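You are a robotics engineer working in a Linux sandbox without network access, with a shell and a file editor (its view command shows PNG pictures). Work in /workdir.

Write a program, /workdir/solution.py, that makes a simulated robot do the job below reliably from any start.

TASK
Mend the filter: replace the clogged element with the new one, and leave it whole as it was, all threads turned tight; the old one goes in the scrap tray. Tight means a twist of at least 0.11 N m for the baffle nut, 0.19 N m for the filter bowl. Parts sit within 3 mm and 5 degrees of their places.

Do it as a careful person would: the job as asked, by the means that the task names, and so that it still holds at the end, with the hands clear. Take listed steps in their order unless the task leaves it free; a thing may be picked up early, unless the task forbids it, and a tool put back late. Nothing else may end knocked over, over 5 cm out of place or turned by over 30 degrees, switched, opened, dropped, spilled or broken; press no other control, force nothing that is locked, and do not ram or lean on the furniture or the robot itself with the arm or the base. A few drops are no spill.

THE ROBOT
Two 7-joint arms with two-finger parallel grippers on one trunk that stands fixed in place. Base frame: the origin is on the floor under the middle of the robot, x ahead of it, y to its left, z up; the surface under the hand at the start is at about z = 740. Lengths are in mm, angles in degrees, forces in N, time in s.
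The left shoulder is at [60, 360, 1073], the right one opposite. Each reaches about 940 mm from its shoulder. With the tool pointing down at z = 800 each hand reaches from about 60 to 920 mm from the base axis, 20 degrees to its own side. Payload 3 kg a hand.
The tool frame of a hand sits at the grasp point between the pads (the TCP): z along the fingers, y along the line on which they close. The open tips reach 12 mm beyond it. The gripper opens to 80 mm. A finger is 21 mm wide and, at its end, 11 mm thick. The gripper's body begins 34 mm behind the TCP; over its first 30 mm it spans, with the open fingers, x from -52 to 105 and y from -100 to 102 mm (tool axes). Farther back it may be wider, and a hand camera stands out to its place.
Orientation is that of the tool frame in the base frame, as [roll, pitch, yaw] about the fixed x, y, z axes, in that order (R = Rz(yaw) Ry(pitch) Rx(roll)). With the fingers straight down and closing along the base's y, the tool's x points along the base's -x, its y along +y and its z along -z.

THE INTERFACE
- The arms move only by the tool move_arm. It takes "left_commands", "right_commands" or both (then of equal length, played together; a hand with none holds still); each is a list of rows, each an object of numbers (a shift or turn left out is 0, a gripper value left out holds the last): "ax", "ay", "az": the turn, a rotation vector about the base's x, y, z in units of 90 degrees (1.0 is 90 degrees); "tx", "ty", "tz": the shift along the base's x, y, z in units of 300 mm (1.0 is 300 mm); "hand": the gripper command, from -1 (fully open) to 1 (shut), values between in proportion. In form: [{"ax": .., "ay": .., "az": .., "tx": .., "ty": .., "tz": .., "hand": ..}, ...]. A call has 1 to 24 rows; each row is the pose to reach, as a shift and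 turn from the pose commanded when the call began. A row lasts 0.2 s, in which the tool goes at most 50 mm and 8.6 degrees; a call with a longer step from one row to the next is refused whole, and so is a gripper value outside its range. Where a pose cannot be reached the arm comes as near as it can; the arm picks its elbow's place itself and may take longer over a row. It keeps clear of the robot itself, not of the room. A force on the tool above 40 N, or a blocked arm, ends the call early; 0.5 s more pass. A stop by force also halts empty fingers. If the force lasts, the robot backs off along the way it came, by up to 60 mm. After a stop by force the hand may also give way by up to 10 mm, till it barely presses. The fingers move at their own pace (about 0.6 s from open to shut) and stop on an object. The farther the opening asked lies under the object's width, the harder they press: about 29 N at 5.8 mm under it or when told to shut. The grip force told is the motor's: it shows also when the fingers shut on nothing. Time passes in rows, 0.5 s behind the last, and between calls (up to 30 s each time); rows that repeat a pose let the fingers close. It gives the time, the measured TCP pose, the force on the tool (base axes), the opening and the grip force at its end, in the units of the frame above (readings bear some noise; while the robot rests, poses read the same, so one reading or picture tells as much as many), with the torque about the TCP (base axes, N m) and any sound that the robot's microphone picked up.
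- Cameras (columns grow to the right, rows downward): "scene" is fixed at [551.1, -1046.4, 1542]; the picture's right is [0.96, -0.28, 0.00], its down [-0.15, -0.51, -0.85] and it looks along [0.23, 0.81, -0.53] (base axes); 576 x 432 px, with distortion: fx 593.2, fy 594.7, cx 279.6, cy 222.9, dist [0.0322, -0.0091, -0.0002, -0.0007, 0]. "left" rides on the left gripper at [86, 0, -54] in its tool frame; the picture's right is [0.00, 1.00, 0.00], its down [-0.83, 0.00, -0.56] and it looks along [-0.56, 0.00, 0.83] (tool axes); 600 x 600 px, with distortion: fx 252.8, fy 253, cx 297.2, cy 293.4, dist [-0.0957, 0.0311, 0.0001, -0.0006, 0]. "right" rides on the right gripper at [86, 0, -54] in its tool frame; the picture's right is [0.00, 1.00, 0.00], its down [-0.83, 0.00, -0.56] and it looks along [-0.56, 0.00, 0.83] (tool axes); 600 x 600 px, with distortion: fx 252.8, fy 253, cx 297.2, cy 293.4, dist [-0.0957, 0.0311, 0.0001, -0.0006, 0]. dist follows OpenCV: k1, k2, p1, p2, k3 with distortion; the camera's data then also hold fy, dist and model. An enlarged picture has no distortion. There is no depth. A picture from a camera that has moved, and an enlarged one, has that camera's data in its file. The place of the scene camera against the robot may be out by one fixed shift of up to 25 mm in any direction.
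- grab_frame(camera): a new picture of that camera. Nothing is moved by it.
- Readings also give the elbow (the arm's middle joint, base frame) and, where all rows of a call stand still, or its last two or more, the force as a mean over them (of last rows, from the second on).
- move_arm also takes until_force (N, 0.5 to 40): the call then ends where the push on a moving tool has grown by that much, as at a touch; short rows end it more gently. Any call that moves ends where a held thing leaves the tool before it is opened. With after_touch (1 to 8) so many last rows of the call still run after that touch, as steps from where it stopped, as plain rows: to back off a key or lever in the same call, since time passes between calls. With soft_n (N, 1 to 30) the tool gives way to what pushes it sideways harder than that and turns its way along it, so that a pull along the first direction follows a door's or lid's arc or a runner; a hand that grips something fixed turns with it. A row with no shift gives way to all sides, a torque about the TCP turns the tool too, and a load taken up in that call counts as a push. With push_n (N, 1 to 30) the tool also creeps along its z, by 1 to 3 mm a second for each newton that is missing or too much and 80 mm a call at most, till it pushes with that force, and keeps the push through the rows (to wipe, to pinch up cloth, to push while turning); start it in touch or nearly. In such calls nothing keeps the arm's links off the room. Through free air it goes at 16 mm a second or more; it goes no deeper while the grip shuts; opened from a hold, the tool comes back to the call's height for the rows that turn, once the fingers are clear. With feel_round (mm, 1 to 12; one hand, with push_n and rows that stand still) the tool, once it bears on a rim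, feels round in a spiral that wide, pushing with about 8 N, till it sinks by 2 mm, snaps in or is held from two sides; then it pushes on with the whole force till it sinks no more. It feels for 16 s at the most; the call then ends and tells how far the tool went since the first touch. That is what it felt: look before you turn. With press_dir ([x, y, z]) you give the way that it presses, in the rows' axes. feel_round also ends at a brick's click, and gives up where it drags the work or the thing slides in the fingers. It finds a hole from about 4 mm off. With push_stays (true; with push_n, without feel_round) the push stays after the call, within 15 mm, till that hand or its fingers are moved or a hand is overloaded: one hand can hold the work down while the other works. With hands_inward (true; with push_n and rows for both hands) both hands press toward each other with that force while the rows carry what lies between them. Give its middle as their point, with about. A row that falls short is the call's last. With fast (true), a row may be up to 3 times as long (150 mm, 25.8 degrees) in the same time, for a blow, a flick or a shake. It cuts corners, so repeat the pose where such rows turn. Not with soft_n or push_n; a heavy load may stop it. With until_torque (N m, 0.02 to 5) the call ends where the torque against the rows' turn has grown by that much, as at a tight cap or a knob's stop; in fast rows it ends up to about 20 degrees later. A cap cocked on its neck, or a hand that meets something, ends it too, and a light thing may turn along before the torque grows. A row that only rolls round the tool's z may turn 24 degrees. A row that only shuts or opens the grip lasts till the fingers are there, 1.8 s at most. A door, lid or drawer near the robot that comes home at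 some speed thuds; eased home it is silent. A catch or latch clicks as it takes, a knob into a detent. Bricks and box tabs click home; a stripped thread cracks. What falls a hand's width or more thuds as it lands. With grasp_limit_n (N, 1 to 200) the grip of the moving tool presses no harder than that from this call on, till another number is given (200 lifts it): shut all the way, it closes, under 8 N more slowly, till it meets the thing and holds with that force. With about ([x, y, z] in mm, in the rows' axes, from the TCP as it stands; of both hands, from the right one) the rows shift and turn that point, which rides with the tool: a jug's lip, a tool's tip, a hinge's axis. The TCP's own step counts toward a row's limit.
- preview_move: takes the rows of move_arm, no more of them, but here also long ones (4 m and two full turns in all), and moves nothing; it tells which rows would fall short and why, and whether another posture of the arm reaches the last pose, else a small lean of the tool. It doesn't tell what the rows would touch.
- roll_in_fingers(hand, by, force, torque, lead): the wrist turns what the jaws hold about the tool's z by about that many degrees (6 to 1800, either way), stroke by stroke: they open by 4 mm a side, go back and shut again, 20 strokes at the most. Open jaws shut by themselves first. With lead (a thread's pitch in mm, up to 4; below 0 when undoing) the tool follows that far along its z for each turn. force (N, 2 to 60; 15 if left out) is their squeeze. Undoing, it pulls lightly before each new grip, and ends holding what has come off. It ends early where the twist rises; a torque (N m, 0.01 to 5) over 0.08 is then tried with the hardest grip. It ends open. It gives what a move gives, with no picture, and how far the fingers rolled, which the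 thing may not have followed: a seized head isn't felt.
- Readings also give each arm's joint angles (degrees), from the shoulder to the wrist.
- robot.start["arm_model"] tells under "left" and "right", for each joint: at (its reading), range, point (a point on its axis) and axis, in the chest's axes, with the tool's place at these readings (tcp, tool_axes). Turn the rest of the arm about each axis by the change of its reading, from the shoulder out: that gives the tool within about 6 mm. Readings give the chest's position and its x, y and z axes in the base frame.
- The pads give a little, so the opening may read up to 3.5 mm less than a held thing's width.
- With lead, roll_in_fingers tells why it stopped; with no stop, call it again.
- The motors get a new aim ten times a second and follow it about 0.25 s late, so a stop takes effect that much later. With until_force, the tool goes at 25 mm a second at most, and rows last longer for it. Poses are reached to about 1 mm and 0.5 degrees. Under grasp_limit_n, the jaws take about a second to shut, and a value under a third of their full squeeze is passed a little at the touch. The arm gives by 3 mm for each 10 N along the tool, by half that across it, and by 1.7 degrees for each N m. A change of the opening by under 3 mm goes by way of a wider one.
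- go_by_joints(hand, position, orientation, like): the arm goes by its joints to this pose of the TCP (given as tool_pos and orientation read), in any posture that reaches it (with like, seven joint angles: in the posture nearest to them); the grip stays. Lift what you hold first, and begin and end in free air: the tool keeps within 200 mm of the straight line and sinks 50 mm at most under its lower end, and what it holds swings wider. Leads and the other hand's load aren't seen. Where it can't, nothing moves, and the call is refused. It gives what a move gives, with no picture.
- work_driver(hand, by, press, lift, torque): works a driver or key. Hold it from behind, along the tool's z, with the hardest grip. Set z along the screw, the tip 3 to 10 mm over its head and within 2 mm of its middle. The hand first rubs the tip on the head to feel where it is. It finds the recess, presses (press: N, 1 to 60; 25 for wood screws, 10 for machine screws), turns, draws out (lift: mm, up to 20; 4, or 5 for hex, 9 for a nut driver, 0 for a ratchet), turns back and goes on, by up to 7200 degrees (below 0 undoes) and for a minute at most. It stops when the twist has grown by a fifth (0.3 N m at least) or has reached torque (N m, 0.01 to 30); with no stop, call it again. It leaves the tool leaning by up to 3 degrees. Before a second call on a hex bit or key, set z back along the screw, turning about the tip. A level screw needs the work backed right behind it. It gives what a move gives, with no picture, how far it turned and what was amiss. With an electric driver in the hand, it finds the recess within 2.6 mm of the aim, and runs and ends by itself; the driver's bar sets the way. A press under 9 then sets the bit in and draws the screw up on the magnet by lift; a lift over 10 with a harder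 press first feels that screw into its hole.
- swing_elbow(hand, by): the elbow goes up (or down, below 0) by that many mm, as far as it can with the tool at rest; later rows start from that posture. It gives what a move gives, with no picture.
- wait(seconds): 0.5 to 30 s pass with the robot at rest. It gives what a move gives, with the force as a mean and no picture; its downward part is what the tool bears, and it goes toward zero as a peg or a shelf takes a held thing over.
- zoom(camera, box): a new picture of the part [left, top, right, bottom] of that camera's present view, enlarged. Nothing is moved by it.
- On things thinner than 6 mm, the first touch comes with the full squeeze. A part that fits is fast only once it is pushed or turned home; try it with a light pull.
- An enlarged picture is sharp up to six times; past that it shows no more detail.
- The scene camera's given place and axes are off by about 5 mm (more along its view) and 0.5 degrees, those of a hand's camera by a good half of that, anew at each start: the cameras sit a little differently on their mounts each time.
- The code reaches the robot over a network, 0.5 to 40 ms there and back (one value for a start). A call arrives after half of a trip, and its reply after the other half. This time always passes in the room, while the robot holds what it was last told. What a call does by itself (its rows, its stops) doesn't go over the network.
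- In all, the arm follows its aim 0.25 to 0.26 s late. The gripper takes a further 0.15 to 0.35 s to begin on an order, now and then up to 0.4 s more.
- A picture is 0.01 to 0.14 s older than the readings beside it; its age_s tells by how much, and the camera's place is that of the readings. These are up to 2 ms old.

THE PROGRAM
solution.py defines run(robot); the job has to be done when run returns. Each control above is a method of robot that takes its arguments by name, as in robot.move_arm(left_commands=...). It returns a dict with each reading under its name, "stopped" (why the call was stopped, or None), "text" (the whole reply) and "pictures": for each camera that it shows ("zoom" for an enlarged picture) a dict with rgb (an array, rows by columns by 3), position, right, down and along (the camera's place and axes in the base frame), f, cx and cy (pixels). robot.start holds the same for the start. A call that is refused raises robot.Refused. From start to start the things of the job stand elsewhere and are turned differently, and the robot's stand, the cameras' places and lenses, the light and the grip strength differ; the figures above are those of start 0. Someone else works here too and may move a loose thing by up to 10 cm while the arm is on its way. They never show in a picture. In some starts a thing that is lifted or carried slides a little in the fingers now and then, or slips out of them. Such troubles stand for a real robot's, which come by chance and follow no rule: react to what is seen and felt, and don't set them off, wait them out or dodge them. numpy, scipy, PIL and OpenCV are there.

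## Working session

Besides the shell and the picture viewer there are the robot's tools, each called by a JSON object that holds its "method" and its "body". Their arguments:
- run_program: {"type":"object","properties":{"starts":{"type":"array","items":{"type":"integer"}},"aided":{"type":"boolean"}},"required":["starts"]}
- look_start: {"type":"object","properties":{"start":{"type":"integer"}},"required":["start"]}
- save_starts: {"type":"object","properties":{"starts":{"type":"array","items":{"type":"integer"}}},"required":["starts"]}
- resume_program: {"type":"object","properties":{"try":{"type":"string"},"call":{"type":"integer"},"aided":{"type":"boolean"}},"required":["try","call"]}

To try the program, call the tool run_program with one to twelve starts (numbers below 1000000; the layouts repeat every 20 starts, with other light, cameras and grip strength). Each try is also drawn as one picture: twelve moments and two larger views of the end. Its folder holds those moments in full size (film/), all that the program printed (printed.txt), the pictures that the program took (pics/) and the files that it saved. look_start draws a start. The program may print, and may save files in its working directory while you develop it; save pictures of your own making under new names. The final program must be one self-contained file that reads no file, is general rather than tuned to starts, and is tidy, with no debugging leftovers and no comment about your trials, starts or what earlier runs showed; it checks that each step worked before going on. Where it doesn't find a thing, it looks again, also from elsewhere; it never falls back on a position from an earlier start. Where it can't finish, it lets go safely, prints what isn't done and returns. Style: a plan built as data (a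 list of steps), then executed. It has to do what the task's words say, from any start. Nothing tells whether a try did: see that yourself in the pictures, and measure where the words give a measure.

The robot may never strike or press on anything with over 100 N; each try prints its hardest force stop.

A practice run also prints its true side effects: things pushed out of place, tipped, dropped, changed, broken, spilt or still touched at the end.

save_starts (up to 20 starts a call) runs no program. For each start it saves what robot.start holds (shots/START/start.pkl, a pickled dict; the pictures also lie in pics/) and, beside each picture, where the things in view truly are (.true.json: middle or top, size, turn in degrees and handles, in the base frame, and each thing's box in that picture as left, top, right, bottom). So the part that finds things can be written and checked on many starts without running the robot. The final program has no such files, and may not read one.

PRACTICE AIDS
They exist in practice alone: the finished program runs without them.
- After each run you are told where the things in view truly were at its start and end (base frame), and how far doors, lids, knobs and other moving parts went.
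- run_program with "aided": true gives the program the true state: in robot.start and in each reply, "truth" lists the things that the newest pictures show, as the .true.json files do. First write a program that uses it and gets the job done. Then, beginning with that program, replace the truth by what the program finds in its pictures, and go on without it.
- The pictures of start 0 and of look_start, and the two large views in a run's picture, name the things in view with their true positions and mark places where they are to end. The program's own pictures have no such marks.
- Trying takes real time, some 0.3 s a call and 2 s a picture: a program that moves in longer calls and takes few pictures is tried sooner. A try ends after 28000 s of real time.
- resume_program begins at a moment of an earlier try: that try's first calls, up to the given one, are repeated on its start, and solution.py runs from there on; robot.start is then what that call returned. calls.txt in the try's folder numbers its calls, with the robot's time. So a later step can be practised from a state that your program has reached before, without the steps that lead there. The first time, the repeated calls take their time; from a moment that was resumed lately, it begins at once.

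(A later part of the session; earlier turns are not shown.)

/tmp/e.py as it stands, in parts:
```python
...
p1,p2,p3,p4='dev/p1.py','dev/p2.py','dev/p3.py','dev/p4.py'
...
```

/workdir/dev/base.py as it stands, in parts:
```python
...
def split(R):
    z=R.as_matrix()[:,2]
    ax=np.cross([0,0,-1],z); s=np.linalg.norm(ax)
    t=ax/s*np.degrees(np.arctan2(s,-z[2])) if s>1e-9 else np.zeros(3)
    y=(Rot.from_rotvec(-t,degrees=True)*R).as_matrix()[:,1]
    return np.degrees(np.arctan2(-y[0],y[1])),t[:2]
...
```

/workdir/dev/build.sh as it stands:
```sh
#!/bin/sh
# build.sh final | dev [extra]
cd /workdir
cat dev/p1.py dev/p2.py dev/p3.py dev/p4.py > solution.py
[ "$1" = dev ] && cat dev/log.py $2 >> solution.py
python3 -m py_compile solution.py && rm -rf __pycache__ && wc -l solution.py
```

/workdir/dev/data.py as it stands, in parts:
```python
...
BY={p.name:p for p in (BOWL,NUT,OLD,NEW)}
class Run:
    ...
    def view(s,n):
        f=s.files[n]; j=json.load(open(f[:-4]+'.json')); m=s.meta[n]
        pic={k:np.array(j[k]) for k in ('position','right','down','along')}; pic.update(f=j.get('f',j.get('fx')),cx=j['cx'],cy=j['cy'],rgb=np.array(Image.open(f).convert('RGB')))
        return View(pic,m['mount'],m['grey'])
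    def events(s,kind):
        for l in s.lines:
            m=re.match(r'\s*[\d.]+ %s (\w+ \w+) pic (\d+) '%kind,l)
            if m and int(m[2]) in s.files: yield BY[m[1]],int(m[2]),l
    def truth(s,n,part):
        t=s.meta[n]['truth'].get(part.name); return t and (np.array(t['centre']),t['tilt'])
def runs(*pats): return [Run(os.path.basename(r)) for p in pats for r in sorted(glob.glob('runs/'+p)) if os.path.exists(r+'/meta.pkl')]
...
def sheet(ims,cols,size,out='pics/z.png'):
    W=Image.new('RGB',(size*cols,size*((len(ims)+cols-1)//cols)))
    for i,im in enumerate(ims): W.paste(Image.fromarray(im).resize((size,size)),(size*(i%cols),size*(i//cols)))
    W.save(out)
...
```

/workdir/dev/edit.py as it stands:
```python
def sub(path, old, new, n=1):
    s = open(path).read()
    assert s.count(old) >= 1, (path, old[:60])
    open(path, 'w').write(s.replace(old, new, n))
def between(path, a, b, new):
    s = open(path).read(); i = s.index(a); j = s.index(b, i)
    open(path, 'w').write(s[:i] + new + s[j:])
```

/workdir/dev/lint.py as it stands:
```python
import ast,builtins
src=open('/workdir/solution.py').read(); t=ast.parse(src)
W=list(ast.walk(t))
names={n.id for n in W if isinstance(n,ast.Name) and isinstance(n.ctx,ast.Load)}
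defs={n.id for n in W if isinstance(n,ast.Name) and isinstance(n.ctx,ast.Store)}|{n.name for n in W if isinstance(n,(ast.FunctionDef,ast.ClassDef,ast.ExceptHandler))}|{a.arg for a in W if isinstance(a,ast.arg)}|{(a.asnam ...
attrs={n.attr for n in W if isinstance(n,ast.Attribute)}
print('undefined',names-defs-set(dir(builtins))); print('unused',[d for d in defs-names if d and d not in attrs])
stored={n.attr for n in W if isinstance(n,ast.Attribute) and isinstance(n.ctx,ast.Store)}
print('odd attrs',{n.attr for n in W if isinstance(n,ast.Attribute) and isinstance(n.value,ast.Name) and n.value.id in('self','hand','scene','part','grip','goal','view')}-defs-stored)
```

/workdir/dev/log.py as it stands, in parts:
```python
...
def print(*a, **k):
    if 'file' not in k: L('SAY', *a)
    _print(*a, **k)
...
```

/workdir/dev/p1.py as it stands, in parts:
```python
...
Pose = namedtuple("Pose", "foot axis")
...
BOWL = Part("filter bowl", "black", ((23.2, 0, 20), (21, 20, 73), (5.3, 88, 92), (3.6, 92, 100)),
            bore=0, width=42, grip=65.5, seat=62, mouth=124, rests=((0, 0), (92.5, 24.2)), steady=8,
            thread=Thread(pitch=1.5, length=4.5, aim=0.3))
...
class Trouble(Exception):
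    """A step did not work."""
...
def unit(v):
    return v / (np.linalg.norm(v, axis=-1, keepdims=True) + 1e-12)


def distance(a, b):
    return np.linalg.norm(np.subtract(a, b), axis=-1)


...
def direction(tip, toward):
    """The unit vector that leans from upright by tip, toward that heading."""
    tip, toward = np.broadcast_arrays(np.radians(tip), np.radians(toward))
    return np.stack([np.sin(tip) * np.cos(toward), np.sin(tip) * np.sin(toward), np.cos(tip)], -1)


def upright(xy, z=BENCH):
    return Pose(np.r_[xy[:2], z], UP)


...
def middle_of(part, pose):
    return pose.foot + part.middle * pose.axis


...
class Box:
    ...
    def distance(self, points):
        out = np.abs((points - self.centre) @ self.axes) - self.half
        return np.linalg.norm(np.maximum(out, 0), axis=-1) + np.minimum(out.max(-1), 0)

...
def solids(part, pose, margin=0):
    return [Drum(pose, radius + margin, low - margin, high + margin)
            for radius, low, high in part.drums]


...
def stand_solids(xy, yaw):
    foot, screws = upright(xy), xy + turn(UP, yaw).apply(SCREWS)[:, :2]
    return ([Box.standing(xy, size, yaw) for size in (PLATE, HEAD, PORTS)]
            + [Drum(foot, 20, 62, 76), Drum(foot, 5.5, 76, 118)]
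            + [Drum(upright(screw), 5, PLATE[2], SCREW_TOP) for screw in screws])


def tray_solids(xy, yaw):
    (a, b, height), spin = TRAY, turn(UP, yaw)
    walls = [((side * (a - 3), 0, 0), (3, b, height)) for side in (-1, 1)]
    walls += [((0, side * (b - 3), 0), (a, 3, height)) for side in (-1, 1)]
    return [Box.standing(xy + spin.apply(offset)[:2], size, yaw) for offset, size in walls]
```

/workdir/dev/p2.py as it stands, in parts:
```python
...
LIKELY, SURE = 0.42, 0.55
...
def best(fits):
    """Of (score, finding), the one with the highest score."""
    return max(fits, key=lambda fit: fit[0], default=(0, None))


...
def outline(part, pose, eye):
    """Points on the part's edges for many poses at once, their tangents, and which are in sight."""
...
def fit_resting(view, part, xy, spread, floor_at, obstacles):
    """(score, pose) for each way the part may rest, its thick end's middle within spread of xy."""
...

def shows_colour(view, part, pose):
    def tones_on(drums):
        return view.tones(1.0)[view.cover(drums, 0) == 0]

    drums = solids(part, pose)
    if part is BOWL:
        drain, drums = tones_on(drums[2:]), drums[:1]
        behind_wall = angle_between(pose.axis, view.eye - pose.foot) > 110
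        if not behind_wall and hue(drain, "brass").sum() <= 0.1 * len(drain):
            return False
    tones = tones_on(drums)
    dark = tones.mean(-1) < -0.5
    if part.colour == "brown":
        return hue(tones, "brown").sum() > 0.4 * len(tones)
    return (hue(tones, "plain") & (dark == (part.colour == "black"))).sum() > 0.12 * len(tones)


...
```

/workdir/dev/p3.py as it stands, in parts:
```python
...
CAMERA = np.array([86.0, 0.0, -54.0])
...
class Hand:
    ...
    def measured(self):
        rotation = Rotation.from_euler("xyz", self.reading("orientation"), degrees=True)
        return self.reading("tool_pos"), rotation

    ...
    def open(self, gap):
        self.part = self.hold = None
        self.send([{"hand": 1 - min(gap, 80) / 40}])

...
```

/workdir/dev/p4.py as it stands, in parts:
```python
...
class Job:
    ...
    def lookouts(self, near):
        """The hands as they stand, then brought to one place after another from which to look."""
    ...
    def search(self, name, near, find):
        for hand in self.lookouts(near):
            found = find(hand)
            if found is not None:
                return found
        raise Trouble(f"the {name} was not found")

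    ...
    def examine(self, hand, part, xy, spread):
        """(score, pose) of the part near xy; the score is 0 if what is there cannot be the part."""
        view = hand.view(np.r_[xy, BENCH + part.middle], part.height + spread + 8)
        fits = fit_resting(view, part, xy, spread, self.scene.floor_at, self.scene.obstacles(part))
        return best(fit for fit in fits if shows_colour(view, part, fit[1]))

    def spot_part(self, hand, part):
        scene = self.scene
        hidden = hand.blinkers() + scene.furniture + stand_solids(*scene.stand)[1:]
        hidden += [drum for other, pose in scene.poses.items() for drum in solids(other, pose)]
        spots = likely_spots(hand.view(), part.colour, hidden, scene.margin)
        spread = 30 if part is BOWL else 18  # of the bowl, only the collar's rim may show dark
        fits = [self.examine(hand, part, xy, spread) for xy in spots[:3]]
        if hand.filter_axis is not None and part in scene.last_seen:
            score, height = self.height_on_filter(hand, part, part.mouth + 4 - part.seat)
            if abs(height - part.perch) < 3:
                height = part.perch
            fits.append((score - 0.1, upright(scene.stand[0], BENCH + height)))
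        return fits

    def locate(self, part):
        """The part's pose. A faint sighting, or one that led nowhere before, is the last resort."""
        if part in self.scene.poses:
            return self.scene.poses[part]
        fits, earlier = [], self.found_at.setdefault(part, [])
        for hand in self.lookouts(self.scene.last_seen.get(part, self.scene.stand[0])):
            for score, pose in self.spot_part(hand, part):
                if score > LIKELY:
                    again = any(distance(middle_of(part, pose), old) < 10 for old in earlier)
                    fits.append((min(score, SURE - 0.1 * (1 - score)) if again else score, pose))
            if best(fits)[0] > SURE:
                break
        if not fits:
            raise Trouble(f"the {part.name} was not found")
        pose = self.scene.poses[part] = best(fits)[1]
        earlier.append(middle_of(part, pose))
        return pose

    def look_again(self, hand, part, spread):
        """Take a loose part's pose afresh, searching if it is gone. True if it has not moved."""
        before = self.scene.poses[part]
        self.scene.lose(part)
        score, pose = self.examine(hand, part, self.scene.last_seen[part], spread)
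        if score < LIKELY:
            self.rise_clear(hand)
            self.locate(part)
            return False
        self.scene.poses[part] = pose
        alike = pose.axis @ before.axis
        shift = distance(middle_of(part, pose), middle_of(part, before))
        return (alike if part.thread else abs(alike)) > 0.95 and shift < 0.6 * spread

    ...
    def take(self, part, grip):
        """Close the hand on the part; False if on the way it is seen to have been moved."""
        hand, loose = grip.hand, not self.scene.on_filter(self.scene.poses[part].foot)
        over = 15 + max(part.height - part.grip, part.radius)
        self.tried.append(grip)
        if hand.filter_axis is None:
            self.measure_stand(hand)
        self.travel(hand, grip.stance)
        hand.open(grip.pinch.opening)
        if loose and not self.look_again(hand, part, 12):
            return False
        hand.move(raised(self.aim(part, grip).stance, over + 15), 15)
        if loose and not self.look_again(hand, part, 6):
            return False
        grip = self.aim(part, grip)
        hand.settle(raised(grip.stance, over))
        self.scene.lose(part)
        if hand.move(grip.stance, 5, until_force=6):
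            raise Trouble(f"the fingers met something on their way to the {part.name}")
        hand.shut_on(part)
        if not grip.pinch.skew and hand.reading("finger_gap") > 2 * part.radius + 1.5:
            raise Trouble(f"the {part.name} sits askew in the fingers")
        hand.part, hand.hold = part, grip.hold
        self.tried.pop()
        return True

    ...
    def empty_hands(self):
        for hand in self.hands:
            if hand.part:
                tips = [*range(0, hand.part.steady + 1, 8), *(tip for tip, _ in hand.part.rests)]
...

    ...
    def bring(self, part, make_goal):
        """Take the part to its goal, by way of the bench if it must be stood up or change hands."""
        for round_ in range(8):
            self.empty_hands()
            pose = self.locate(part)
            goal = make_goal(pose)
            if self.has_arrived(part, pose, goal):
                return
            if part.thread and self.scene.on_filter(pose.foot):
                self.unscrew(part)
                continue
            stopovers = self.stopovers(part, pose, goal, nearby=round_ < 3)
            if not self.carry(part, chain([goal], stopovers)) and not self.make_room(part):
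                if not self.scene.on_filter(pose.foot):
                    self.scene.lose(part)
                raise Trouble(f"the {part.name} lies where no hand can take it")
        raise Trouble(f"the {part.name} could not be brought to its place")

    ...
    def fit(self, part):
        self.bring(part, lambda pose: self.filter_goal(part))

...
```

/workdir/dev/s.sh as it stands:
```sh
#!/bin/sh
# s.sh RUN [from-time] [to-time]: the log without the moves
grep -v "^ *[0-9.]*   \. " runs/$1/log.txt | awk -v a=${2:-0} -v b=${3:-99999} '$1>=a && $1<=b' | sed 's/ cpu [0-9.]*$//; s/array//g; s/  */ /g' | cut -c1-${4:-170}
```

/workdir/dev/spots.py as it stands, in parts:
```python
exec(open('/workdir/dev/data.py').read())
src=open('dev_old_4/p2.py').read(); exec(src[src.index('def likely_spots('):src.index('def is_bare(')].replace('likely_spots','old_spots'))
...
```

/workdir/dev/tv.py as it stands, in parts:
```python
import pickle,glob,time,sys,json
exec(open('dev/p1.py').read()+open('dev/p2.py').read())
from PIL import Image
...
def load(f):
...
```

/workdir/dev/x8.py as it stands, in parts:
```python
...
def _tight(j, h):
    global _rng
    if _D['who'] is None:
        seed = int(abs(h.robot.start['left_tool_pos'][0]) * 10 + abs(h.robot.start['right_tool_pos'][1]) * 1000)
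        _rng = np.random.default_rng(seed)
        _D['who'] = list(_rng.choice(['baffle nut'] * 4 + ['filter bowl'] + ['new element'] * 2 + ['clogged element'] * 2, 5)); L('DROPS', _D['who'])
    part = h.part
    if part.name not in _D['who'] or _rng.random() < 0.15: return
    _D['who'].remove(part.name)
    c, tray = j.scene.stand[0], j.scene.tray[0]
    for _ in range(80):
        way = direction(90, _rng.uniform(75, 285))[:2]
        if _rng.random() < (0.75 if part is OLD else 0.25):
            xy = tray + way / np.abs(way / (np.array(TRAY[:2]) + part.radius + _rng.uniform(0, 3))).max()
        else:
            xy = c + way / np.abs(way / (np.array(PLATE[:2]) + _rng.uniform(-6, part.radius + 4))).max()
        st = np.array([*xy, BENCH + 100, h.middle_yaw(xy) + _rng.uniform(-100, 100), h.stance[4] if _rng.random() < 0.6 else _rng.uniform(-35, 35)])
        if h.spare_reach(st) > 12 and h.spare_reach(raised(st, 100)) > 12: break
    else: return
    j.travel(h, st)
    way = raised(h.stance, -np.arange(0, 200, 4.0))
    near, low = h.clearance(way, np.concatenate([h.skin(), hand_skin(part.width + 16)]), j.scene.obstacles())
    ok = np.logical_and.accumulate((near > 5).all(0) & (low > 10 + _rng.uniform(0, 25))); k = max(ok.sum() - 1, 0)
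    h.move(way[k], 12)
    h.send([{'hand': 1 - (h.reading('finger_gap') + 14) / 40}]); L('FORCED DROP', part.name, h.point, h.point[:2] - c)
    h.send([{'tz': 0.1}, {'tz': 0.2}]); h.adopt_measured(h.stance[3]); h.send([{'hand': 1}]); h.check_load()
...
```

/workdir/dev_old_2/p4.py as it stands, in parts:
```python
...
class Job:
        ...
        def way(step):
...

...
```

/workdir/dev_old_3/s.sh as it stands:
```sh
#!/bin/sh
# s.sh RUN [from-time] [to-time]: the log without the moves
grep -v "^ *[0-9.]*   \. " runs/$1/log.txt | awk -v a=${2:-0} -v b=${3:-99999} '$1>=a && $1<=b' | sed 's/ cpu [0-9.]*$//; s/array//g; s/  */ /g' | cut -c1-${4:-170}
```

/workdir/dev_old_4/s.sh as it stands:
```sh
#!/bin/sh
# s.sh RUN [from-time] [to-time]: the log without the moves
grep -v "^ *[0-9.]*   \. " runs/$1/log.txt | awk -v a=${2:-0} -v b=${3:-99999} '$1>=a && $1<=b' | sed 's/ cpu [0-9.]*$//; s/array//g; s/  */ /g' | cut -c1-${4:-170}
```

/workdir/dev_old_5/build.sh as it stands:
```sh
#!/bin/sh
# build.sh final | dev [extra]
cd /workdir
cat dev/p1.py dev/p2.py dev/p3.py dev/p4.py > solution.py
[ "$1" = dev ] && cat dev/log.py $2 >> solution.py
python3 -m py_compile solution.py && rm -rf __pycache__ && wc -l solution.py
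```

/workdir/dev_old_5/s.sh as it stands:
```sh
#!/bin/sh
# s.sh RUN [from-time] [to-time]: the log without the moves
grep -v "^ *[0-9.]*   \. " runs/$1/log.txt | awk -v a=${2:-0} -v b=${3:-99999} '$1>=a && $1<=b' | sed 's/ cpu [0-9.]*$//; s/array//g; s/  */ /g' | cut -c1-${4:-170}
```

```bash
cd /workdir && dev/s.sh 031_start324 479 545 130 | grep examine; dev/s.sh 031_start324 739 1046 130 | grep examine | awk '$7<0.5' | head -20; dev/s.sh 031_start330 454 470 130 | grep examine; cat > /tmp/a.py <<'E'
exec(open('/workdir/dev/data.py').read())
r=Run('031_start324'); ims=[]
for p,n,l in r.events('examine'):
    t=float(l.split()[0])
    if 479<t<535: ims.append(cv2.putText(r.view(n).picture['rgb'].copy(),str(n),(10,40),0,1.4,(255,255,0),3))
r=Run('031_start330'); ims=ims[:7]+[r.view(262).picture['rgb']]
sheet(ims,4,400)
E
python3 /tmp/a.py
```

```text
 479.9 examine baffle nut pic 265 0.63 at [734.2 243.8 748. ] tip 180 err [ 0.2 -0.2 0. ] truetilt 180
 479.9 examine baffle nut pic 266 0.38 at [797.6 64.5 762.4] tip 102 err [ 63.6 -179.5 14.4] truetilt 180
 479.9 examine baffle nut pic 267 0.30 at [807.3 206. 754.4] tip 102 err [ 73.3 -38. 6.4] truetilt 180
 509.4 examine baffle nut pic 274 0.55 at [734.3 243.4 748. ] tip 180 err [ 0.3 -0.6 0. ] truetilt 180
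 513.8 examine baffle nut pic 276 0.35 at [738.7 243.2 754.4] tip 102 err [ 4.7 -0.8 6.4] truetilt 180
 517.8 examine baffle nut pic 279 0.51 at [734.2 243.7 748. ] tip 180 err [ 0.2 -0.3 0. ] truetilt 180
 517.8 examine baffle nut pic 280 0.30 at [700.7 174.4 754.4] tip 102 err [-33.3 -69.6 6.4] truetilt 180
 517.8 examine baffle nut pic 281 0.00 [822. 58.]
 517.8 examine baffle nut pic 284 0.36 at [818. 161.9 754.4] tip 102 err [ 84. -82.1 6.4] truetilt 180
 517.8 examine baffle nut pic 285 0.00 [780. -16.]
 517.8 examine baffle nut pic 286 0.00 [732. -18.]
 539.7 examine baffle nut pic 290 0.61 at [734.9 244.3 748. ] tip 180 err [0.9 0.3 0. ] truetilt 180
 739.0 examine baffle nut pic 376 0.37 at [698.4 195.6 754.4] tip 102 err [-35.6 -48.4 6.4] truetilt 180
 739.0 examine baffle nut pic 381 0.37 at [698.4 195.9 754.4] tip 102 err [-35.6 -48.1 6.4] truetilt 180
 739.0 examine baffle nut pic 384 0.36 at [820.6 162.7 754.4] tip 102 err [ 86.6 -81.3 6.4] truetilt 180
 739.0 examine baffle nut pic 385 0.00 [728. -20.]
 739.0 examine baffle nut pic 386 0.00 [778. -20.]
 790.0 examine baffle nut pic 391 0.34 at [828.6 211. 754.4] tip 102 err [ 94.6 -33. 6.4] truetilt 180
 790.0 examine baffle nut pic 392 0.21 at [ 987.1 -484.2 748. ] tip 0 err [ 253.1 -728.2 0. ] truetilt 180
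 807.8 examine baffle nut pic 398 0.39 at [857.3 214. 754.4] tip 102 err [123.3 -30. 6.4] truetilt 180
 807.8 examine baffle nut pic 399 0.35 at [776.1 194.7 754.4] tip 102 err [ 42.1 -49.3 6.4] truetilt 180
 825.0 examine baffle nut pic 406 0.37 at [697.7 192.6 754.4] tip 102 err [-36.3 -51.4 6.4] truetilt 180
 840.5 examine baffle nut pic 411 0.40 at [855.6 224.6 754.4] tip 102 err [121.6 -19.4 6.4] truetilt 180
 840.5 examine baffle nut pic 412 0.41 at [854.7 290.9 754.4] tip 102 err [120.7 46.9 6.4] truetilt 180
 860.6 examine baffle nut pic 417 0.35 at [804. 168.3 754.4] tip 102 err [ 70. -75.7 6.4] truetilt 180
 860.6 examine baffle nut pic 418 0.27 at [774.9 168.6 754.4] tip 102 err [ 40.9 -75.4 6.4] truetilt 180
 860.6 examine baffle nut pic 419 0.42 at [798.4 36.7 762.4] tip 102 err [ 64.4 -207.3 14.4] truetilt 180
 874.8 examine baffle nut pic 425 0.00 [764. 116.]
 917.3 examine baffle nut pic 432 0.46 at [734. 243.2 748. ] tip 180 err [ 0. -0.8 0. ] truetilt 180
 457.9 examine baffle nut pic 259 0.00 [ 740.1 -171.2]
 461.5 examine baffle nut pic 262 0.40 at [ 740.7 -171.2 748. ] tip 0 err [-0.3 -0.2 0. ] truetilt 0
 461.5 examine baffle nut pic 263 0.32 at [ 723.3 -226.5 748. ] tip 180 err [-17.7 -55.5 0. ] truetilt 0
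 461.5 examine baffle nut pic 264 0.46 at [798.8 -66.2 762.4] tip 102 err [ 57.8 104.8 14.4] truetilt 0
 461.5 examine baffle nut pic 267 0.38 at [ 739. -168. 748.] tip 0 err [-2. 3. 0.] truetilt 0
```

View /workdir/pics/z.png

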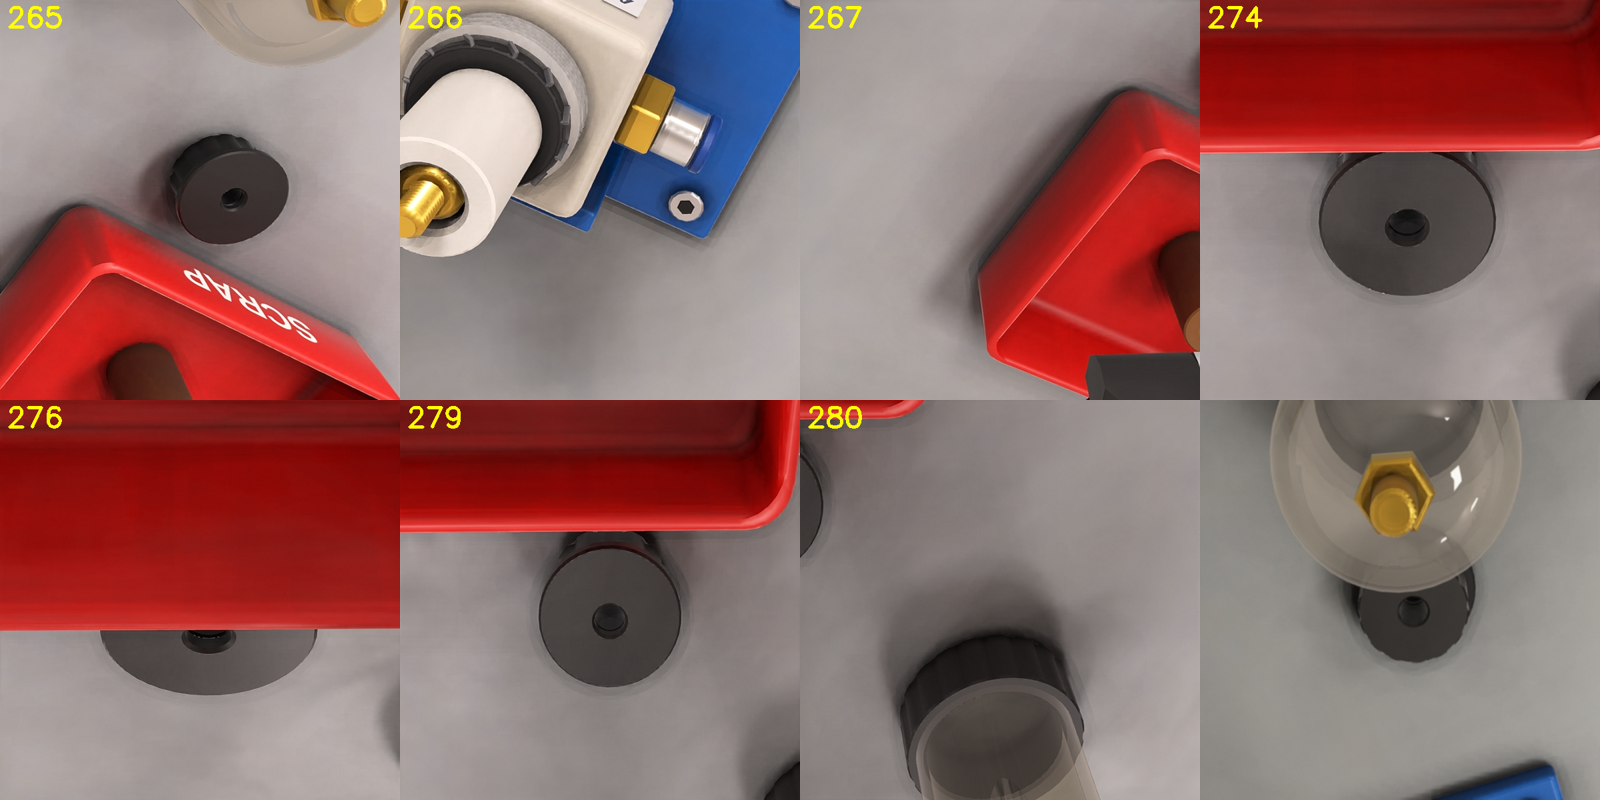

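```bash
cd /workdir && python3 - <<'E'
exec(open('dev/edit.py').read())
sub('dev/p2.py','''def shows_colour(view, part, pose):
''','''def share_in_sight(part, pose, eye, obstacles):
    """How much (0 to 1) of the part's edges the obstacles leave to be seen from there."""
    points, _, shows = outline(part, Pose(pose.foot[None], pose.axis[None]), eye)
    rays = points[shows] + unit(eye - points[shows]) * np.arange(6, 160, 4)[:, None, None]
    return np.all([body.distance(rays) > 0 for body in obstacles], axis=(0, 1)).mean()


def shows_colour(view, part, pose):
''')
between('dev/p4.py','''        fits = fit_resting(view, part, xy, spread, self.scene.floor_at''','''    def spot_part(''','''        obstacles = self.scene.obstacles(part)
        fits = fit_resting(view, part, xy, spread, self.scene.floor_at, obstacles)
        return best((score, pose) for score, pose in fits if shows_colour(view, part, pose)
                    and share_in_sight(part, pose, view.eye, obstacles) > 0.4)

''')
between('dev/p4.py','    def locate(','    def look_again(','''    def locate(self, part):
        """The part's pose. Views that agree speak for a place, earlier vain finds against it."""
        if part in self.scene.poses:
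            return self.scene.poses[part]
        fits, earlier = [], self.found_at.setdefault(part, [])

        def merit(score, pose):
            def count(poses):
                return sum(distance(middle_of(part, pose), middle_of(part, p)) < 10 for p in poses)

            return score + 0.04 * (count(fit[1] for fit in fits) - 1) - 0.1 * count(earlier), pose

        for hand in self.lookouts(self.scene.last_seen.get(part, self.scene.stand[0])):
            fits += [fit for fit in self.spot_part(hand, part) if fit[0] > LIKELY]
            score, pose = best(merit(*fit) for fit in fits)
            if score > SURE:
                break
        if not fits:
            raise Trouble(f"the {part.name} was not found")
        self.scene.poses[part] = pose
        earlier.append(pose)
        return pose

    def is_unmoved(self, hand, part, spread):
        """Look at a loose part on the way to it, unless something stands in the camera's way."""
        pose, obstacles = self.scene.poses[part], self.scene.obstacles(part)
        point, rotation = hand.measured()
        hidden = share_in_sight(part, pose, point + rotation.apply(CAMERA), obstacles) < 0.65
        return hidden or self.look_again(hand, part, spread)

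''')
sub('dev/p4.py','if loose and not self.look_again(hand, part, 12):','if loose and not self.is_unmoved(hand, part, 12):')
sub('dev/p4.py','if loose and not self.look_again(hand, part, 6):','if loose and not self.is_unmoved(hand, part, 6):')
sub('dev/p4.py','''            self.empty_hands()
            pose = self.locate(part)
''','''            self.empty_hands()
            for other in list(self.scene.last_seen):
                self.locate(other)
            pose = self.locate(part)
''')
E
cat > /tmp/a.py <<'E'
exec(open('/workdir/dev/data.py').read())
from collections import Counter
rows=[]
for r in runs('031_*'):
    st=[l for l in r.lines if 'measure_stand' in l][0]; c=np.array([float(x) for x in re.findall(r'\[(.*?)\]',st)[1].split()])
    base=stand_solids(c,0)+tray_solids(c+[40,220],0)
    for part,n,l in r.events('examine'):
        m=re.search(r'pic \d+ ([\d.]+) at \[(.*?)\] tip (\d+) err \[(.*?)\]',l)
        if not m or float(m[1])<LIKELY: continue
        ctr=np.array([float(x) for x in m[2].split()]); err=np.linalg.norm([float(x) for x in m[4].split()]); tip=int(m[3])
        ob=list(base)
        for o in BY.values():
            t=r.truth(n,o)
            if o is not part and t and t[1]<5: ob+=solids(o,upright(t[0],t[0][2]-o.height/2))
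        j=json.load(open(r.files[n][:-4]+'.json')); eye=np.array(j['position'])
        ax=direction(tip,0); pose=Pose(ctr-ax*part.height/2,ax)
        if part is BOWL and tip>10: continue
        rows.append((err<8,share_in_sight(part,pose,eye,ob),float(m[1])))
R=np.array(rows)
for t in (1,0):
    x=R[R[:,0]==t]; print('true' if t else 'false',len(x),np.histogram(x[:,1],[0,.2,.4,.65,.8,1.01])[0])
print(np.sort(R[(R[:,0]==0)&(R[:,1]>.4),2])*100)
E
timeout 300 python3 /tmp/a.py
```

```text
true 220 [  0   1   3   8 208]
false 54 [ 1 10 11  9 23]
[42. 42. 42. 42. 42. 42. 42. 42. 42. 42. 43. 43. 44. 44. 44. 44. 44. 45. 45. 45. 45. 45. 45. 46. 46. 46. 47. 47. 47. 49. 49. 50. 50. 55. 55. 55. 55. 57. 57. 57. 61. 61. 61.]
```

```bash
cd /workdir && sed -i 's/view.eye, obstacles) > 0.4)/view.eye, obstacles) > 0.55)/' dev/p4.py && sed -i "s/\['baffle nut'\] \* 4 + \['filter bowl'\] + \['new element'\] \* 2 + \['clogged element'\] \* 2, 5)/['baffle nut'] * 4 + ['filter bowl'] + ['new element'] * 2 + ['clogged element'] * 2, 5 if _rng is None else 5)/" dev/x8.py && dev/build.sh final && python3 dev/lint.py && awk 'length>100' solution.py; dev/build.sh dev dev/x8.py
```

```text
1717 solution.py
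undefined set()
unused ['run', '_']
odd attrs {'_replace'}
1823 solution.py
```

{"method": "run_program", "body": {"starts": [324,330,337,347,352,353,358,366], "aided": true}}

```text
start 324: the program ran to its end; ended at 862 s after 404 calls; force stops 0; side effects: none; picture: runs/032_start324/film.png
truly, at the start (base frame, mm): new element middle [795.0, -237.0, 756.0], turned -141.0 degrees; baffle nut middle [765.0, 50.0, 856.0], turned -90.0 degrees; filter bowl middle [765.0, 50.0, 852.0], turned -90.0 degrees; clogged element middle [765.0, 50.0, 832.0], turned -90.0 degrees; scrap tray top [805.0, 270.0, 744.0], turned -90.0 degrees
truly, at the end (base frame, mm): new element middle [765.0, 50.0, 832.0], turned -31.0 degrees; baffle nut middle [765.0, 50.0, 862.0], turned -25.0 degrees; filter bowl middle [670.0, 316.0, 790.0], turned 155.0 degrees; clogged element middle [800.0, 264.0, 755.0], turned -90.0 degrees; scrap tray top [805.0, 271.0, 744.0], turned -91.0 degrees; scrap tray middle [805.0, 271.0, 757.0], turned -91.0 degrees
set the baffle nut aside: the baffle nut slipped out of the fingers
set the baffle nut aside: the baffle nut slipped out of the fingers
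set the baffle nut aside: the baffle nut slipped out of the fingers
set the baffle nut aside: the baffle nut slipped out of the fingers
put the clogged element in the scrap tray: the clogged element slipped out of the fingers
put the new element on the stem: the new element slipped out of the fingers
The filter is mended.

start 330: the program ran to its end; ended at 585 s after 338 calls; force stops 0; side effects: none; picture: runs/032_start330/film.png
truly, at the start (base frame, mm): new element middle [834.0, -226.0, 756.0], turned -20.0 degrees; baffle nut middle [765.0, -50.0, 856.0], turned -90.0 degrees; filter bowl middle [765.0, -50.0, 852.0], turned -90.0 degrees; clogged element middle [765.0, -50.0, 832.0], turned -90.0 degrees; scrap tray top [805.0, 170.0, 744.0], turned -90.0 degrees
truly, at the end (base frame, mm): new element middle [765.0, -49.0, 832.0], turned -86.0 degrees; baffle nut middle [765.0, -50.0, 862.0], turned 97.0 degrees; filter bowl middle [776.0, -300.0, 790.0], turned 118.0 degrees; clogged element middle [807.0, 163.0, 755.0], turned 90.0 degrees; scrap tray top [805.0, 170.0, 744.0], turned -90.0 degrees
set the baffle nut aside: the baffle nut slipped out of the fingers
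put the clogged element in the scrap tray: the clogged element slipped out of the fingers
put the clogged element in the scrap tray: the clogged element slipped out of the fingers
put the clogged element in the scrap tray: the clogged element slipped out of the fingers
The filter is mended.

start 337: the program ran to its end; ended at 514 s after 276 calls; force stops 0; side effects: none; picture: runs/032_start337/film.png
truly, at the start (base frame, mm): new element middle [758.0, -33.0, 756.0], turned 99.0 degrees; baffle nut middle [765.0, 50.0, 856.0], turned -90.0 degrees; filter bowl middle [765.0, 50.0, 852.0], turned -90.0 degrees; clogged element middle [765.0, 50.0, 832.0], turned -90.0 degrees; scrap tray top [805.0, 270.0, 744.0], turned -90.0 degrees; scrap tray middle [805.0, 270.0, 757.0], turned -90.0 degrees
truly, at the end (base frame, mm): new element middle [765.0, 50.0, 832.0], turned 115.0 degrees; baffle nut middle [765.0, 50.0, 862.0], turned 4.0 degrees; filter bowl middle [670.0, 193.0, 790.0], turned 145.0 degrees; clogged element middle [808.0, 270.0, 760.0], turned 70.0 degrees; scrap tray top [806.0, 270.0, 744.0], turned -89.0 degrees; scrap tray middle [806.0, 270.0, 757.0], turned -89.0 degrees
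set the baffle nut aside: the baffle nut slipped out of the fingers
put the clogged element in the scrap tray: the clogged element slipped out of the fingers
put the new element on the stem: the new element slipped out of the fingers
The filter is mended.

start 347: the program ran to its end; ended at 1040 s after 424 calls; force stops 0; side effects: none; picture: runs/032_start347/film.png
truly, at the start (base frame, mm): new element middle [663.0, 48.0, 756.0], turned 0.0 degrees; baffle nut middle [765.0, 0.0, 856.0], turned -90.0 degrees; filter bowl middle [765.0, 0.0, 852.0], turned -90.0 degrees; clogged element middle [765.0, 0.0, 832.0], turned -90.0 degrees; scrap tray top [805.0, 220.0, 744.0], turned -90.0 degrees
truly, at the end (base frame, mm): new element middle [765.0, 0.0, 832.0], turned 103.0 degrees; baffle nut middle [765.0, 0.0, 862.0], turned -44.0 degrees; filter bowl middle [774.0, -227.0, 790.0], turned -103.0 degrees; clogged element middle [811.0, 221.0, 755.0], turned -90.0 degrees; scrap tray top [805.0, 220.0, 744.0], turned -90.0 degrees; scrap tray middle [805.0, 220.0, 757.0], turned -90.0 degrees
set the filter bowl aside: the filter bowl slipped out of the fingers
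set the baffle nut aside: the baffle nut slipped out of the fingers
set the baffle nut aside: the baffle nut could not be brought to its place
put the clogged element in the scrap tray: the clogged element slipped out of the fingers
put the new element on the stem: the new element slipped out of the fingers
put the baffle nut on: the baffle nut slipped out of the fingers
The filter is mended.

start 352: the program ran to its end; ended at 619 s after 329 calls; force stops 0; side effects: none; picture: runs/032_start352/film.png
truly, at the start (base frame, mm): new element middle [794.0, -94.0, 756.0], turned -88.0 degrees; baffle nut middle [765.0, 50.0, 856.0], turned -90.0 degrees; filter bowl middle [765.0, 50.0, 852.0], turned -90.0 degrees; clogged element middle [765.0, 50.0, 832.0], turned -90.0 degrees; scrap tray top [805.0, 270.0, 744.0], turned -90.0 degrees
truly, at the end (base frame, mm): new element middle [765.0, 49.0, 832.0], turned -98.0 degrees; baffle nut middle [765.0, 50.0, 862.0], turned 33.0 degrees; filter bowl middle [670.0, 225.0, 790.0], turned 146.0 degrees; clogged element middle [802.0, 273.0, 756.0], turned -90.0 degrees; scrap tray top [805.0, 270.0, 744.0], turned -90.0 degrees; scrap tray middle [805.0, 270.0, 757.0], turned -90.0 degrees
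set the baffle nut aside: the baffle nut slipped out of the fingers
put the clogged element in the scrap tray: the clogged element slipped out of the fingers
put the clogged element in the scrap tray: the clogged element slipped out of the fingers
put the baffle nut on: the baffle nut slipped out of the fingers
put the baffle nut on: the baffle nut slipped out of the fingers
The filter is mended.

start 353: the program ran to its end; ended at 897 s after 515 calls; force stops 0; side effects: af new on the floor; picture: runs/032_start353/film.png
truly, at the start (base frame, mm): new element middle [708.0, -184.0, 756.0], turned 170.0 degrees; baffle nut middle [765.0, -150.0, 856.0], turned -90.0 degrees; filter bowl middle [765.0, -150.0, 852.0], turned -90.0 degrees; clogged element middle [765.0, -150.0, 832.0], turned -90.0 degrees; scrap tray top [805.0, 70.0, 744.0], turned -90.0 degrees
truly, at the end (base frame, mm): new element middle [443.0, -162.0, 12.0], turned -32.0 degrees; baffle nut middle [701.0, -211.0, 748.0], turned 30.0 degrees; filter bowl middle [761.0, -420.0, 790.0], turned 116.0 degrees; clogged element middle [807.0, 68.0, 760.0], turned -50.0 degrees; scrap tray top [805.0, 70.0, 744.0], turned -90.0 degrees
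set the baffle nut aside: the baffle nut slipped out of the fingers
set the baffle nut aside: the baffle nut is not seen on the filter
put the new element on the stem: the new element slipped out of the fingers
put the new element on the stem: the new element slipped out of the fingers
put the new element on the stem: the new element lies where no hand can take it
put the new element on the stem: the new element was not found
put the new element on the stem: the new element lies where no hand can take it
Not done: put the new element on the stem; put the baffle nut on; draw the hands clear.

start 358: the program ran to its end; ended at 1185 s after 436 calls; force stops 0; side effects: none; picture: runs/032_start358/film.png
truly, at the start (base frame, mm): new element middle [709.0, 2.0, 756.0], turned 62.0 degrees; baffle nut middle [765.0, -100.0, 856.0], turned -90.0 degrees; filter bowl middle [765.0, -100.0, 852.0], turned -90.0 degrees; clogged element middle [765.0, -100.0, 832.0], turned -90.0 degrees; scrap tray top [805.0, 120.0, 744.0], turned -90.0 degrees
truly, at the end (base frame, mm): new element middle [670.0, 74.0, 756.0], turned -28.0 degrees; baffle nut middle [712.0, -103.0, 753.0], turned 88.0 degrees; filter bowl middle [775.0, -270.0, 790.0], turned 24.0 degrees; clogged element middle [765.0, -100.0, 832.0], turned -90.0 degrees; scrap tray top [805.0, 120.0, 744.0], turned -90.0 degrees
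set the baffle nut aside: the baffle nut slipped out of the fingers
set the baffle nut aside: the baffle nut could not be brought to its place
set the baffle nut aside: the baffle nut lies where no hand can take it
set the baffle nut aside: the baffle nut is not seen on the filter
set the baffle nut aside: the baffle nut could not be brought to its place
Not done: set the baffle nut aside; put the clogged element in the scrap tray; put the new element on the stem; put the baffle nut on; draw the hands clear.

start 366: the program ran to its end; ended at 494 s after 297 calls; force stops 0; side effects: af old on the floor; picture: runs/032_start366/film.png
truly, at the start (base frame, mm): new element middle [731.0, -219.0, 756.0], turned -64.0 degrees; baffle nut middle [765.0, 0.0, 856.0], turned -90.0 degrees; filter bowl middle [765.0, 0.0, 852.0], turned -90.0 degrees; clogged element middle [765.0, 0.0, 832.0], turned -90.0 degrees; scrap tray top [805.0, 220.0, 744.0], turned -90.0 degrees; scrap tray middle [805.0, 220.0, 757.0], turned -90.0 degrees
truly, at the end (base frame, mm): new element middle [731.0, -219.0, 756.0], turned -64.0 degrees; baffle nut middle [671.0, -134.0, 748.0], turned 62.0 degrees; filter bowl middle [776.0, -136.0, 790.0], turned 123.0 degrees; clogged element middle [586.0, -1648.0, 12.0], turned -77.0 degrees; scrap tray top [805.0, 220.0, 744.0], turned -90.0 degrees; scrap tray middle [805.0, 220.0, 757.0], turned -90.0 degrees
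set the baffle nut aside: the baffle nut slipped out of the fingers
set the baffle nut aside: the baffle nut slipped out of the fingers
put the clogged element in the scrap tray: the clogged element slipped out of the fingers
put the clogged element in the scrap tray: the clogged element was not found
put the clogged element in the scrap tray: the clogged element was not found
put the clogged element in the scrap tray: the clogged element was not found
put the clogged element in the scrap tray: the clogged element was not found
Not done: put the clogged element in the scrap tray; put the new element on the stem; put the baffle nut on; draw the hands clear.
```

```bash
cd /workdir; f(){ dev/s.sh 032_start$1 $2 $3 135 | grep -vE "can_reach True|height_on|check_goal|examine.* 0\.[0-3][0-9] "; }; dev/s.sh 032_start358 | grep -E "FORCED"; f 358 170 460 | head -36; echo; dev/s.sh 032_start347 | grep -E "FORCED|SAY" | head -5;  f 347 250 600 | head -40
```

```text
 200.3 FORCED DROP baffle nut [ 720.5 -102.8 876. ] [-45. -2.9]
 194.3 unscrew [765.1 -99.9]
 194.3 STEP set the baffle nut aside
 200.3 FORCED DROP baffle nut [ 720.5 -102.8 876. ] [-45. -2.9]
 202.3 SAY set the baffle nut aside: the baffle nut slipped out of the fingers
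 203.4 examine baffle nut pic 113 0.49 at [ 714.9 -107.7 756. ] tip 180 err [ 2.9 -4.7 3. ] truetilt 23
 203.4 examine baffle nut pic 118 0.60 at [712.3 -99.9 754.4] tip 102 err [0.3 3.1 1.4] truetilt 23
 203.4 examine baffle nut pic 119 0.42 at [932.8 573.9 754.4] tip 102 err [220.8 676.9 1.4] truetilt 23
 203.4 choose_grip right [710.9 -99.9 758. 1.3 -24. ] slant -127 (8.0, np.int64(60), 44, 0) -> shift [ 775. -420.]
 234.9 examine baffle nut pic 123 0.56 at [ 713.4 -102.5 748. ] tip 180 err [ 1.4 0.5 -5. ] truetilt 23
 234.9 choose_grip right [ 710.8 -102.5 758.5 180. 48. ] slant -132 (14, 0, 46, 0) -> stopover [ 775. -420.]
 264.9 examine baffle nut pic 128 0.60 at [ 708.2 -102. 748. ] tip 0 err [-3.8 1. -5. ] truetilt 23
 280.7 choose_grip left [ 706.8 -102. 758. 0. -24. ] slant -24 (14, 0, 46, 0) -> bench [ 670. -225.]
 293.7 measure_stand left [ 0.7 -0.2 -2. 0.1 -0. -0. ] [765.4 -99.6]
 298.1 examine baffle nut pic 139 0.52 at [ 713. -102. 748.] tip 180 err [ 1. 1. -5.] truetilt 23
 298.1 PREVIEW left hand would fall short: row 2, 3 (row 2: the arm is stretched; short by 2.0 mm and 16.0 degrees; another posture of 
 298.1 can_reach False [ 710.4 -102. 758.5 -180. 48. ] [656.7 -67.3 759.4 -30. -28. ]
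 320.5 choose_grip right [ 710.4 -102. 758.5 180. 48. ] slant -132 (14, 0, 46, 0) -> stopover [670. -75.]
 327.5 examine baffle nut pic 145 0.59 at [ 708.4 -102. 748. ] tip 0 err [-3.6 1. -5. ] truetilt 23
 327.5 choose_grip right [ 707. -102. 758. 0. -24.] slant -24 (14, 0, 46, 0) -> bench [ 670. -225.]
 351.9 examine baffle nut pic 150 0.55 at [ 713.5 -102.2 748. ] tip 180 err [ 1.5 0.8 -5. ] truetilt 23
 372.4 choose_grip left [ 710.9 -102.2 758.5 -180. 48. ] slant -132 (14, 0, 46, 0) -> stopover [670. -75.]
 379.3 examine baffle nut pic 155 0.63 at [ 718.4 -104.8 756. ] tip 0 err [ 6.4 -1.8 3. ] truetilt 23
 405.1 choose_grip right [ 711.5 -104.8 766. 0. -24. ] slant -24 (14, 0, 41, -6) -> bench [ 775. -375.]
 411.1 examine baffle nut pic 160 0.59 at [ 713. -102.2 748. ] tip 180 err [ 1. 0.8 -5. ] truetilt 23
 437.4 choose_grip left [ 710.4 -102.2 758.5 -180. 48. ] slant -132 (14, 0, 46, 0) -> stopover [670. -75.]
 444.1 examine baffle nut pic 165 0.61 at [721.9 -95.8 756. ] tip 0 err [9.9 7.2 3. ] truetilt 23
 444.1 SAY set the baffle nut aside: the baffle nut could not be brought to its place
 449.5 PREVIEW left hand would fall short: row 2, 3 (row 2: the arm is stretched; short by 11.0 mm and 25.0 degrees; another posture of
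 449.5 can_reach False [715. -95.8 766. -0. -24. ] [663.5 -72.6 758. -20. -24. ]
 449.5 PREVIEW left hand would fall short: row 2, 3 (row 2: the arm is stretched; short by 11.0 mm and 25.0 degrees; another posture of
 449.5 can_reach False [715. -95.8 766. -0. -24. ] [666.5 111. 758. -60. -24. ]
 449.5 PREVIEW left hand would fall short: row 2, 3 (row 2: the arm is stretched; short by 11.0 mm and 25.0 degrees; another posture of
 449.5 can_reach False [715. -95.8 766. -0. -24. ] [663.5 -72.6 758. -20. -24. ]
 449.5 PREVIEW left hand would fall short: row 2, 3 (row 2: the arm is stretched; short by 11.0 mm and 25.0 degrees; another posture of
 449.5 can_reach False [715. -95.8 766. -0. -24. ] [666.5 111. 758. -60. -24. ]
 449.5 choose_grip None

 77.2 SAY set the filter bowl aside: the filter bowl slipped out of the fingers
 238.9 FORCED DROP baffle nut [720.5 15.8 844. ] [-44.8 14.6]
 241.2 SAY set the baffle nut aside: the baffle nut slipped out of the fingers
 473.0 SAY set the baffle nut aside: the baffle nut could not be brought to its place
 776.5 FORCED DROP clogged element [746.1 249.1 804. ] [-19.1 247.9]
 277.9 examine baffle nut pic 145 0.50 at [715.3 6.1 756. ] tip 0 err [2.3 0.1 2. ] truetilt 25
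 277.9 choose_grip right [713.9 6.1 766. 0. -24. ] slant -24 (14, 0, 46, 0) -> bench [ 760. -270.]
 299.1 examine baffle nut pic 149 0.51 at [714.9 5.6 756. ] tip 0 err [ 1.9 -0.4 2. ] truetilt 25
 302.9 examine baffle nut pic 151 0.55 at [714.3 4.8 762.4] tip 102 err [ 1.3 -1.2 8.4] truetilt 25
 302.9 choose_grip right [712.9 5. 766. -7.3 -24. ] slant -127 (8.0, np.int64(0), 46, 0) -> shift [ 760. -315.]
 320.0 examine baffle nut pic 155 0.51 at [715.1 5.5 756. ] tip 0 err [ 2.1 -0.5 2. ] truetilt 25
 320.0 choose_grip right [708.5 5.5 764.8 0. -12. ] slant -12 (14, 0, 41, -6) -> bench [ 760. -270.]
 344.8 examine baffle nut pic 159 0.57 at [714.3 4.1 762.4] tip 102 err [ 1.3 -1.9 8.4] truetilt 25
 362.5 choose_grip left [712.8 4. 766. 5.7 -24. ] slant -127 (8.0, np.int64(15), 49, 0) -> shift [670. -75.]
 375.6 measure_stand left [ 0. 1.5 0.2 -0.2 -0.2 -0.1] [765.4 1.4]
 379.9 examine baffle nut pic 170 0.54 at [714.3 5.3 762.4] tip 102 err [ 1.3 -0.7 8.4] truetilt 25
 384.2 examine baffle nut pic 172 0.48 at [714.4 6.8 756. ] tip 0 err [1.4 0.8 2. ] truetilt 25
 411.1 choose_grip right [707.8 6.8 764.8 0. -12. ] slant -12 (14, 0, 41, -6) -> bench [ 760. -270.]
 415.9 examine baffle nut pic 177 0.59 at [714.3 3.6 762.4] tip 102 err [ 1.3 -2.4 8.4] truetilt 25
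 433.7 choose_grip left [713.3 3.6 765.7 -1.5 -16. ] slant -119 (8.0, np.int64(15), 49, 0) -> shift [670. -75.]
 438.6 examine baffle nut pic 182 0.52 at [714.3 6.3 762.4] tip 102 err [1.3 0.3 8.4] truetilt 25
 442.5 examine baffle nut pic 184 0.47 at [714.5 5.5 756. ] tip 0 err [ 1.5 -0.5 2. ] truetilt 25
 468.0 choose_grip right [707.9 5.5 764.8 0. -12. ] slant -12 (14, 0, 41, -6) -> bench [ 760. -270.]
 473.0 examine baffle nut pic 189 0.61 at [714.4 5.6 762.4] tip 102 err [ 1.4 -0.4 8.4] truetilt 25
 473.0 SAY set the baffle nut aside: the baffle nut could not be brought to its place
 494.2 choose_grip left [713.4 5.7 765.7 -5.2 -16. ] slant -119 (8.0, np.int64(0), 46, 0) -> shift [670. -75.]
 499.4 examine baffle nut pic 197 0.50 at [714.6 7.1 762.4] tip 102 err [1.6 1.1 8.4] truetilt 25
 503.7 examine baffle nut pic 199 0.47 at [716. 6. 756.] tip 0 err [ 3. -0. 2.] truetilt 25
 503.7 choose_grip left [714.2 6. 766.5 0. -32. ] slant -32 (14, 0, 46, 0) -> stopover [670. -75.]
 533.0 examine baffle nut pic 203 0.47 at [714.3 6.5 748. ] tip 180 err [ 1.3 0.5 -6. ] truetilt 25
 533.0 choose_grip None
 566.4 choose_grip right [659.8 50.7 764. 10. -8. ] slant -8 (20.5, 0, 43, 0) -> shift [670. 165.]
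 571.9 examine new element pic 208 0.69 at [663.5 48.5 756. ] tip 0 err [0.5 0.5 0. ] truetilt 0
 575.1 examine new element pic 210 0.66 at [663.8 48.3 756. ] tip 0 err [0.8 0.3 0. ] truetilt 0
 594.3 examine new element pic 224 0.73 at [669.1 164.7 756. ] tip 0 err [0.1 0.7 0. ] truetilt 0
 594.3 make_room True
 594.3 choose_grip right [707.6 6.5 758.5 180. 48. ] slant -132 (14, 0, 41, 6) -> stopover [ 670. -105.]
```

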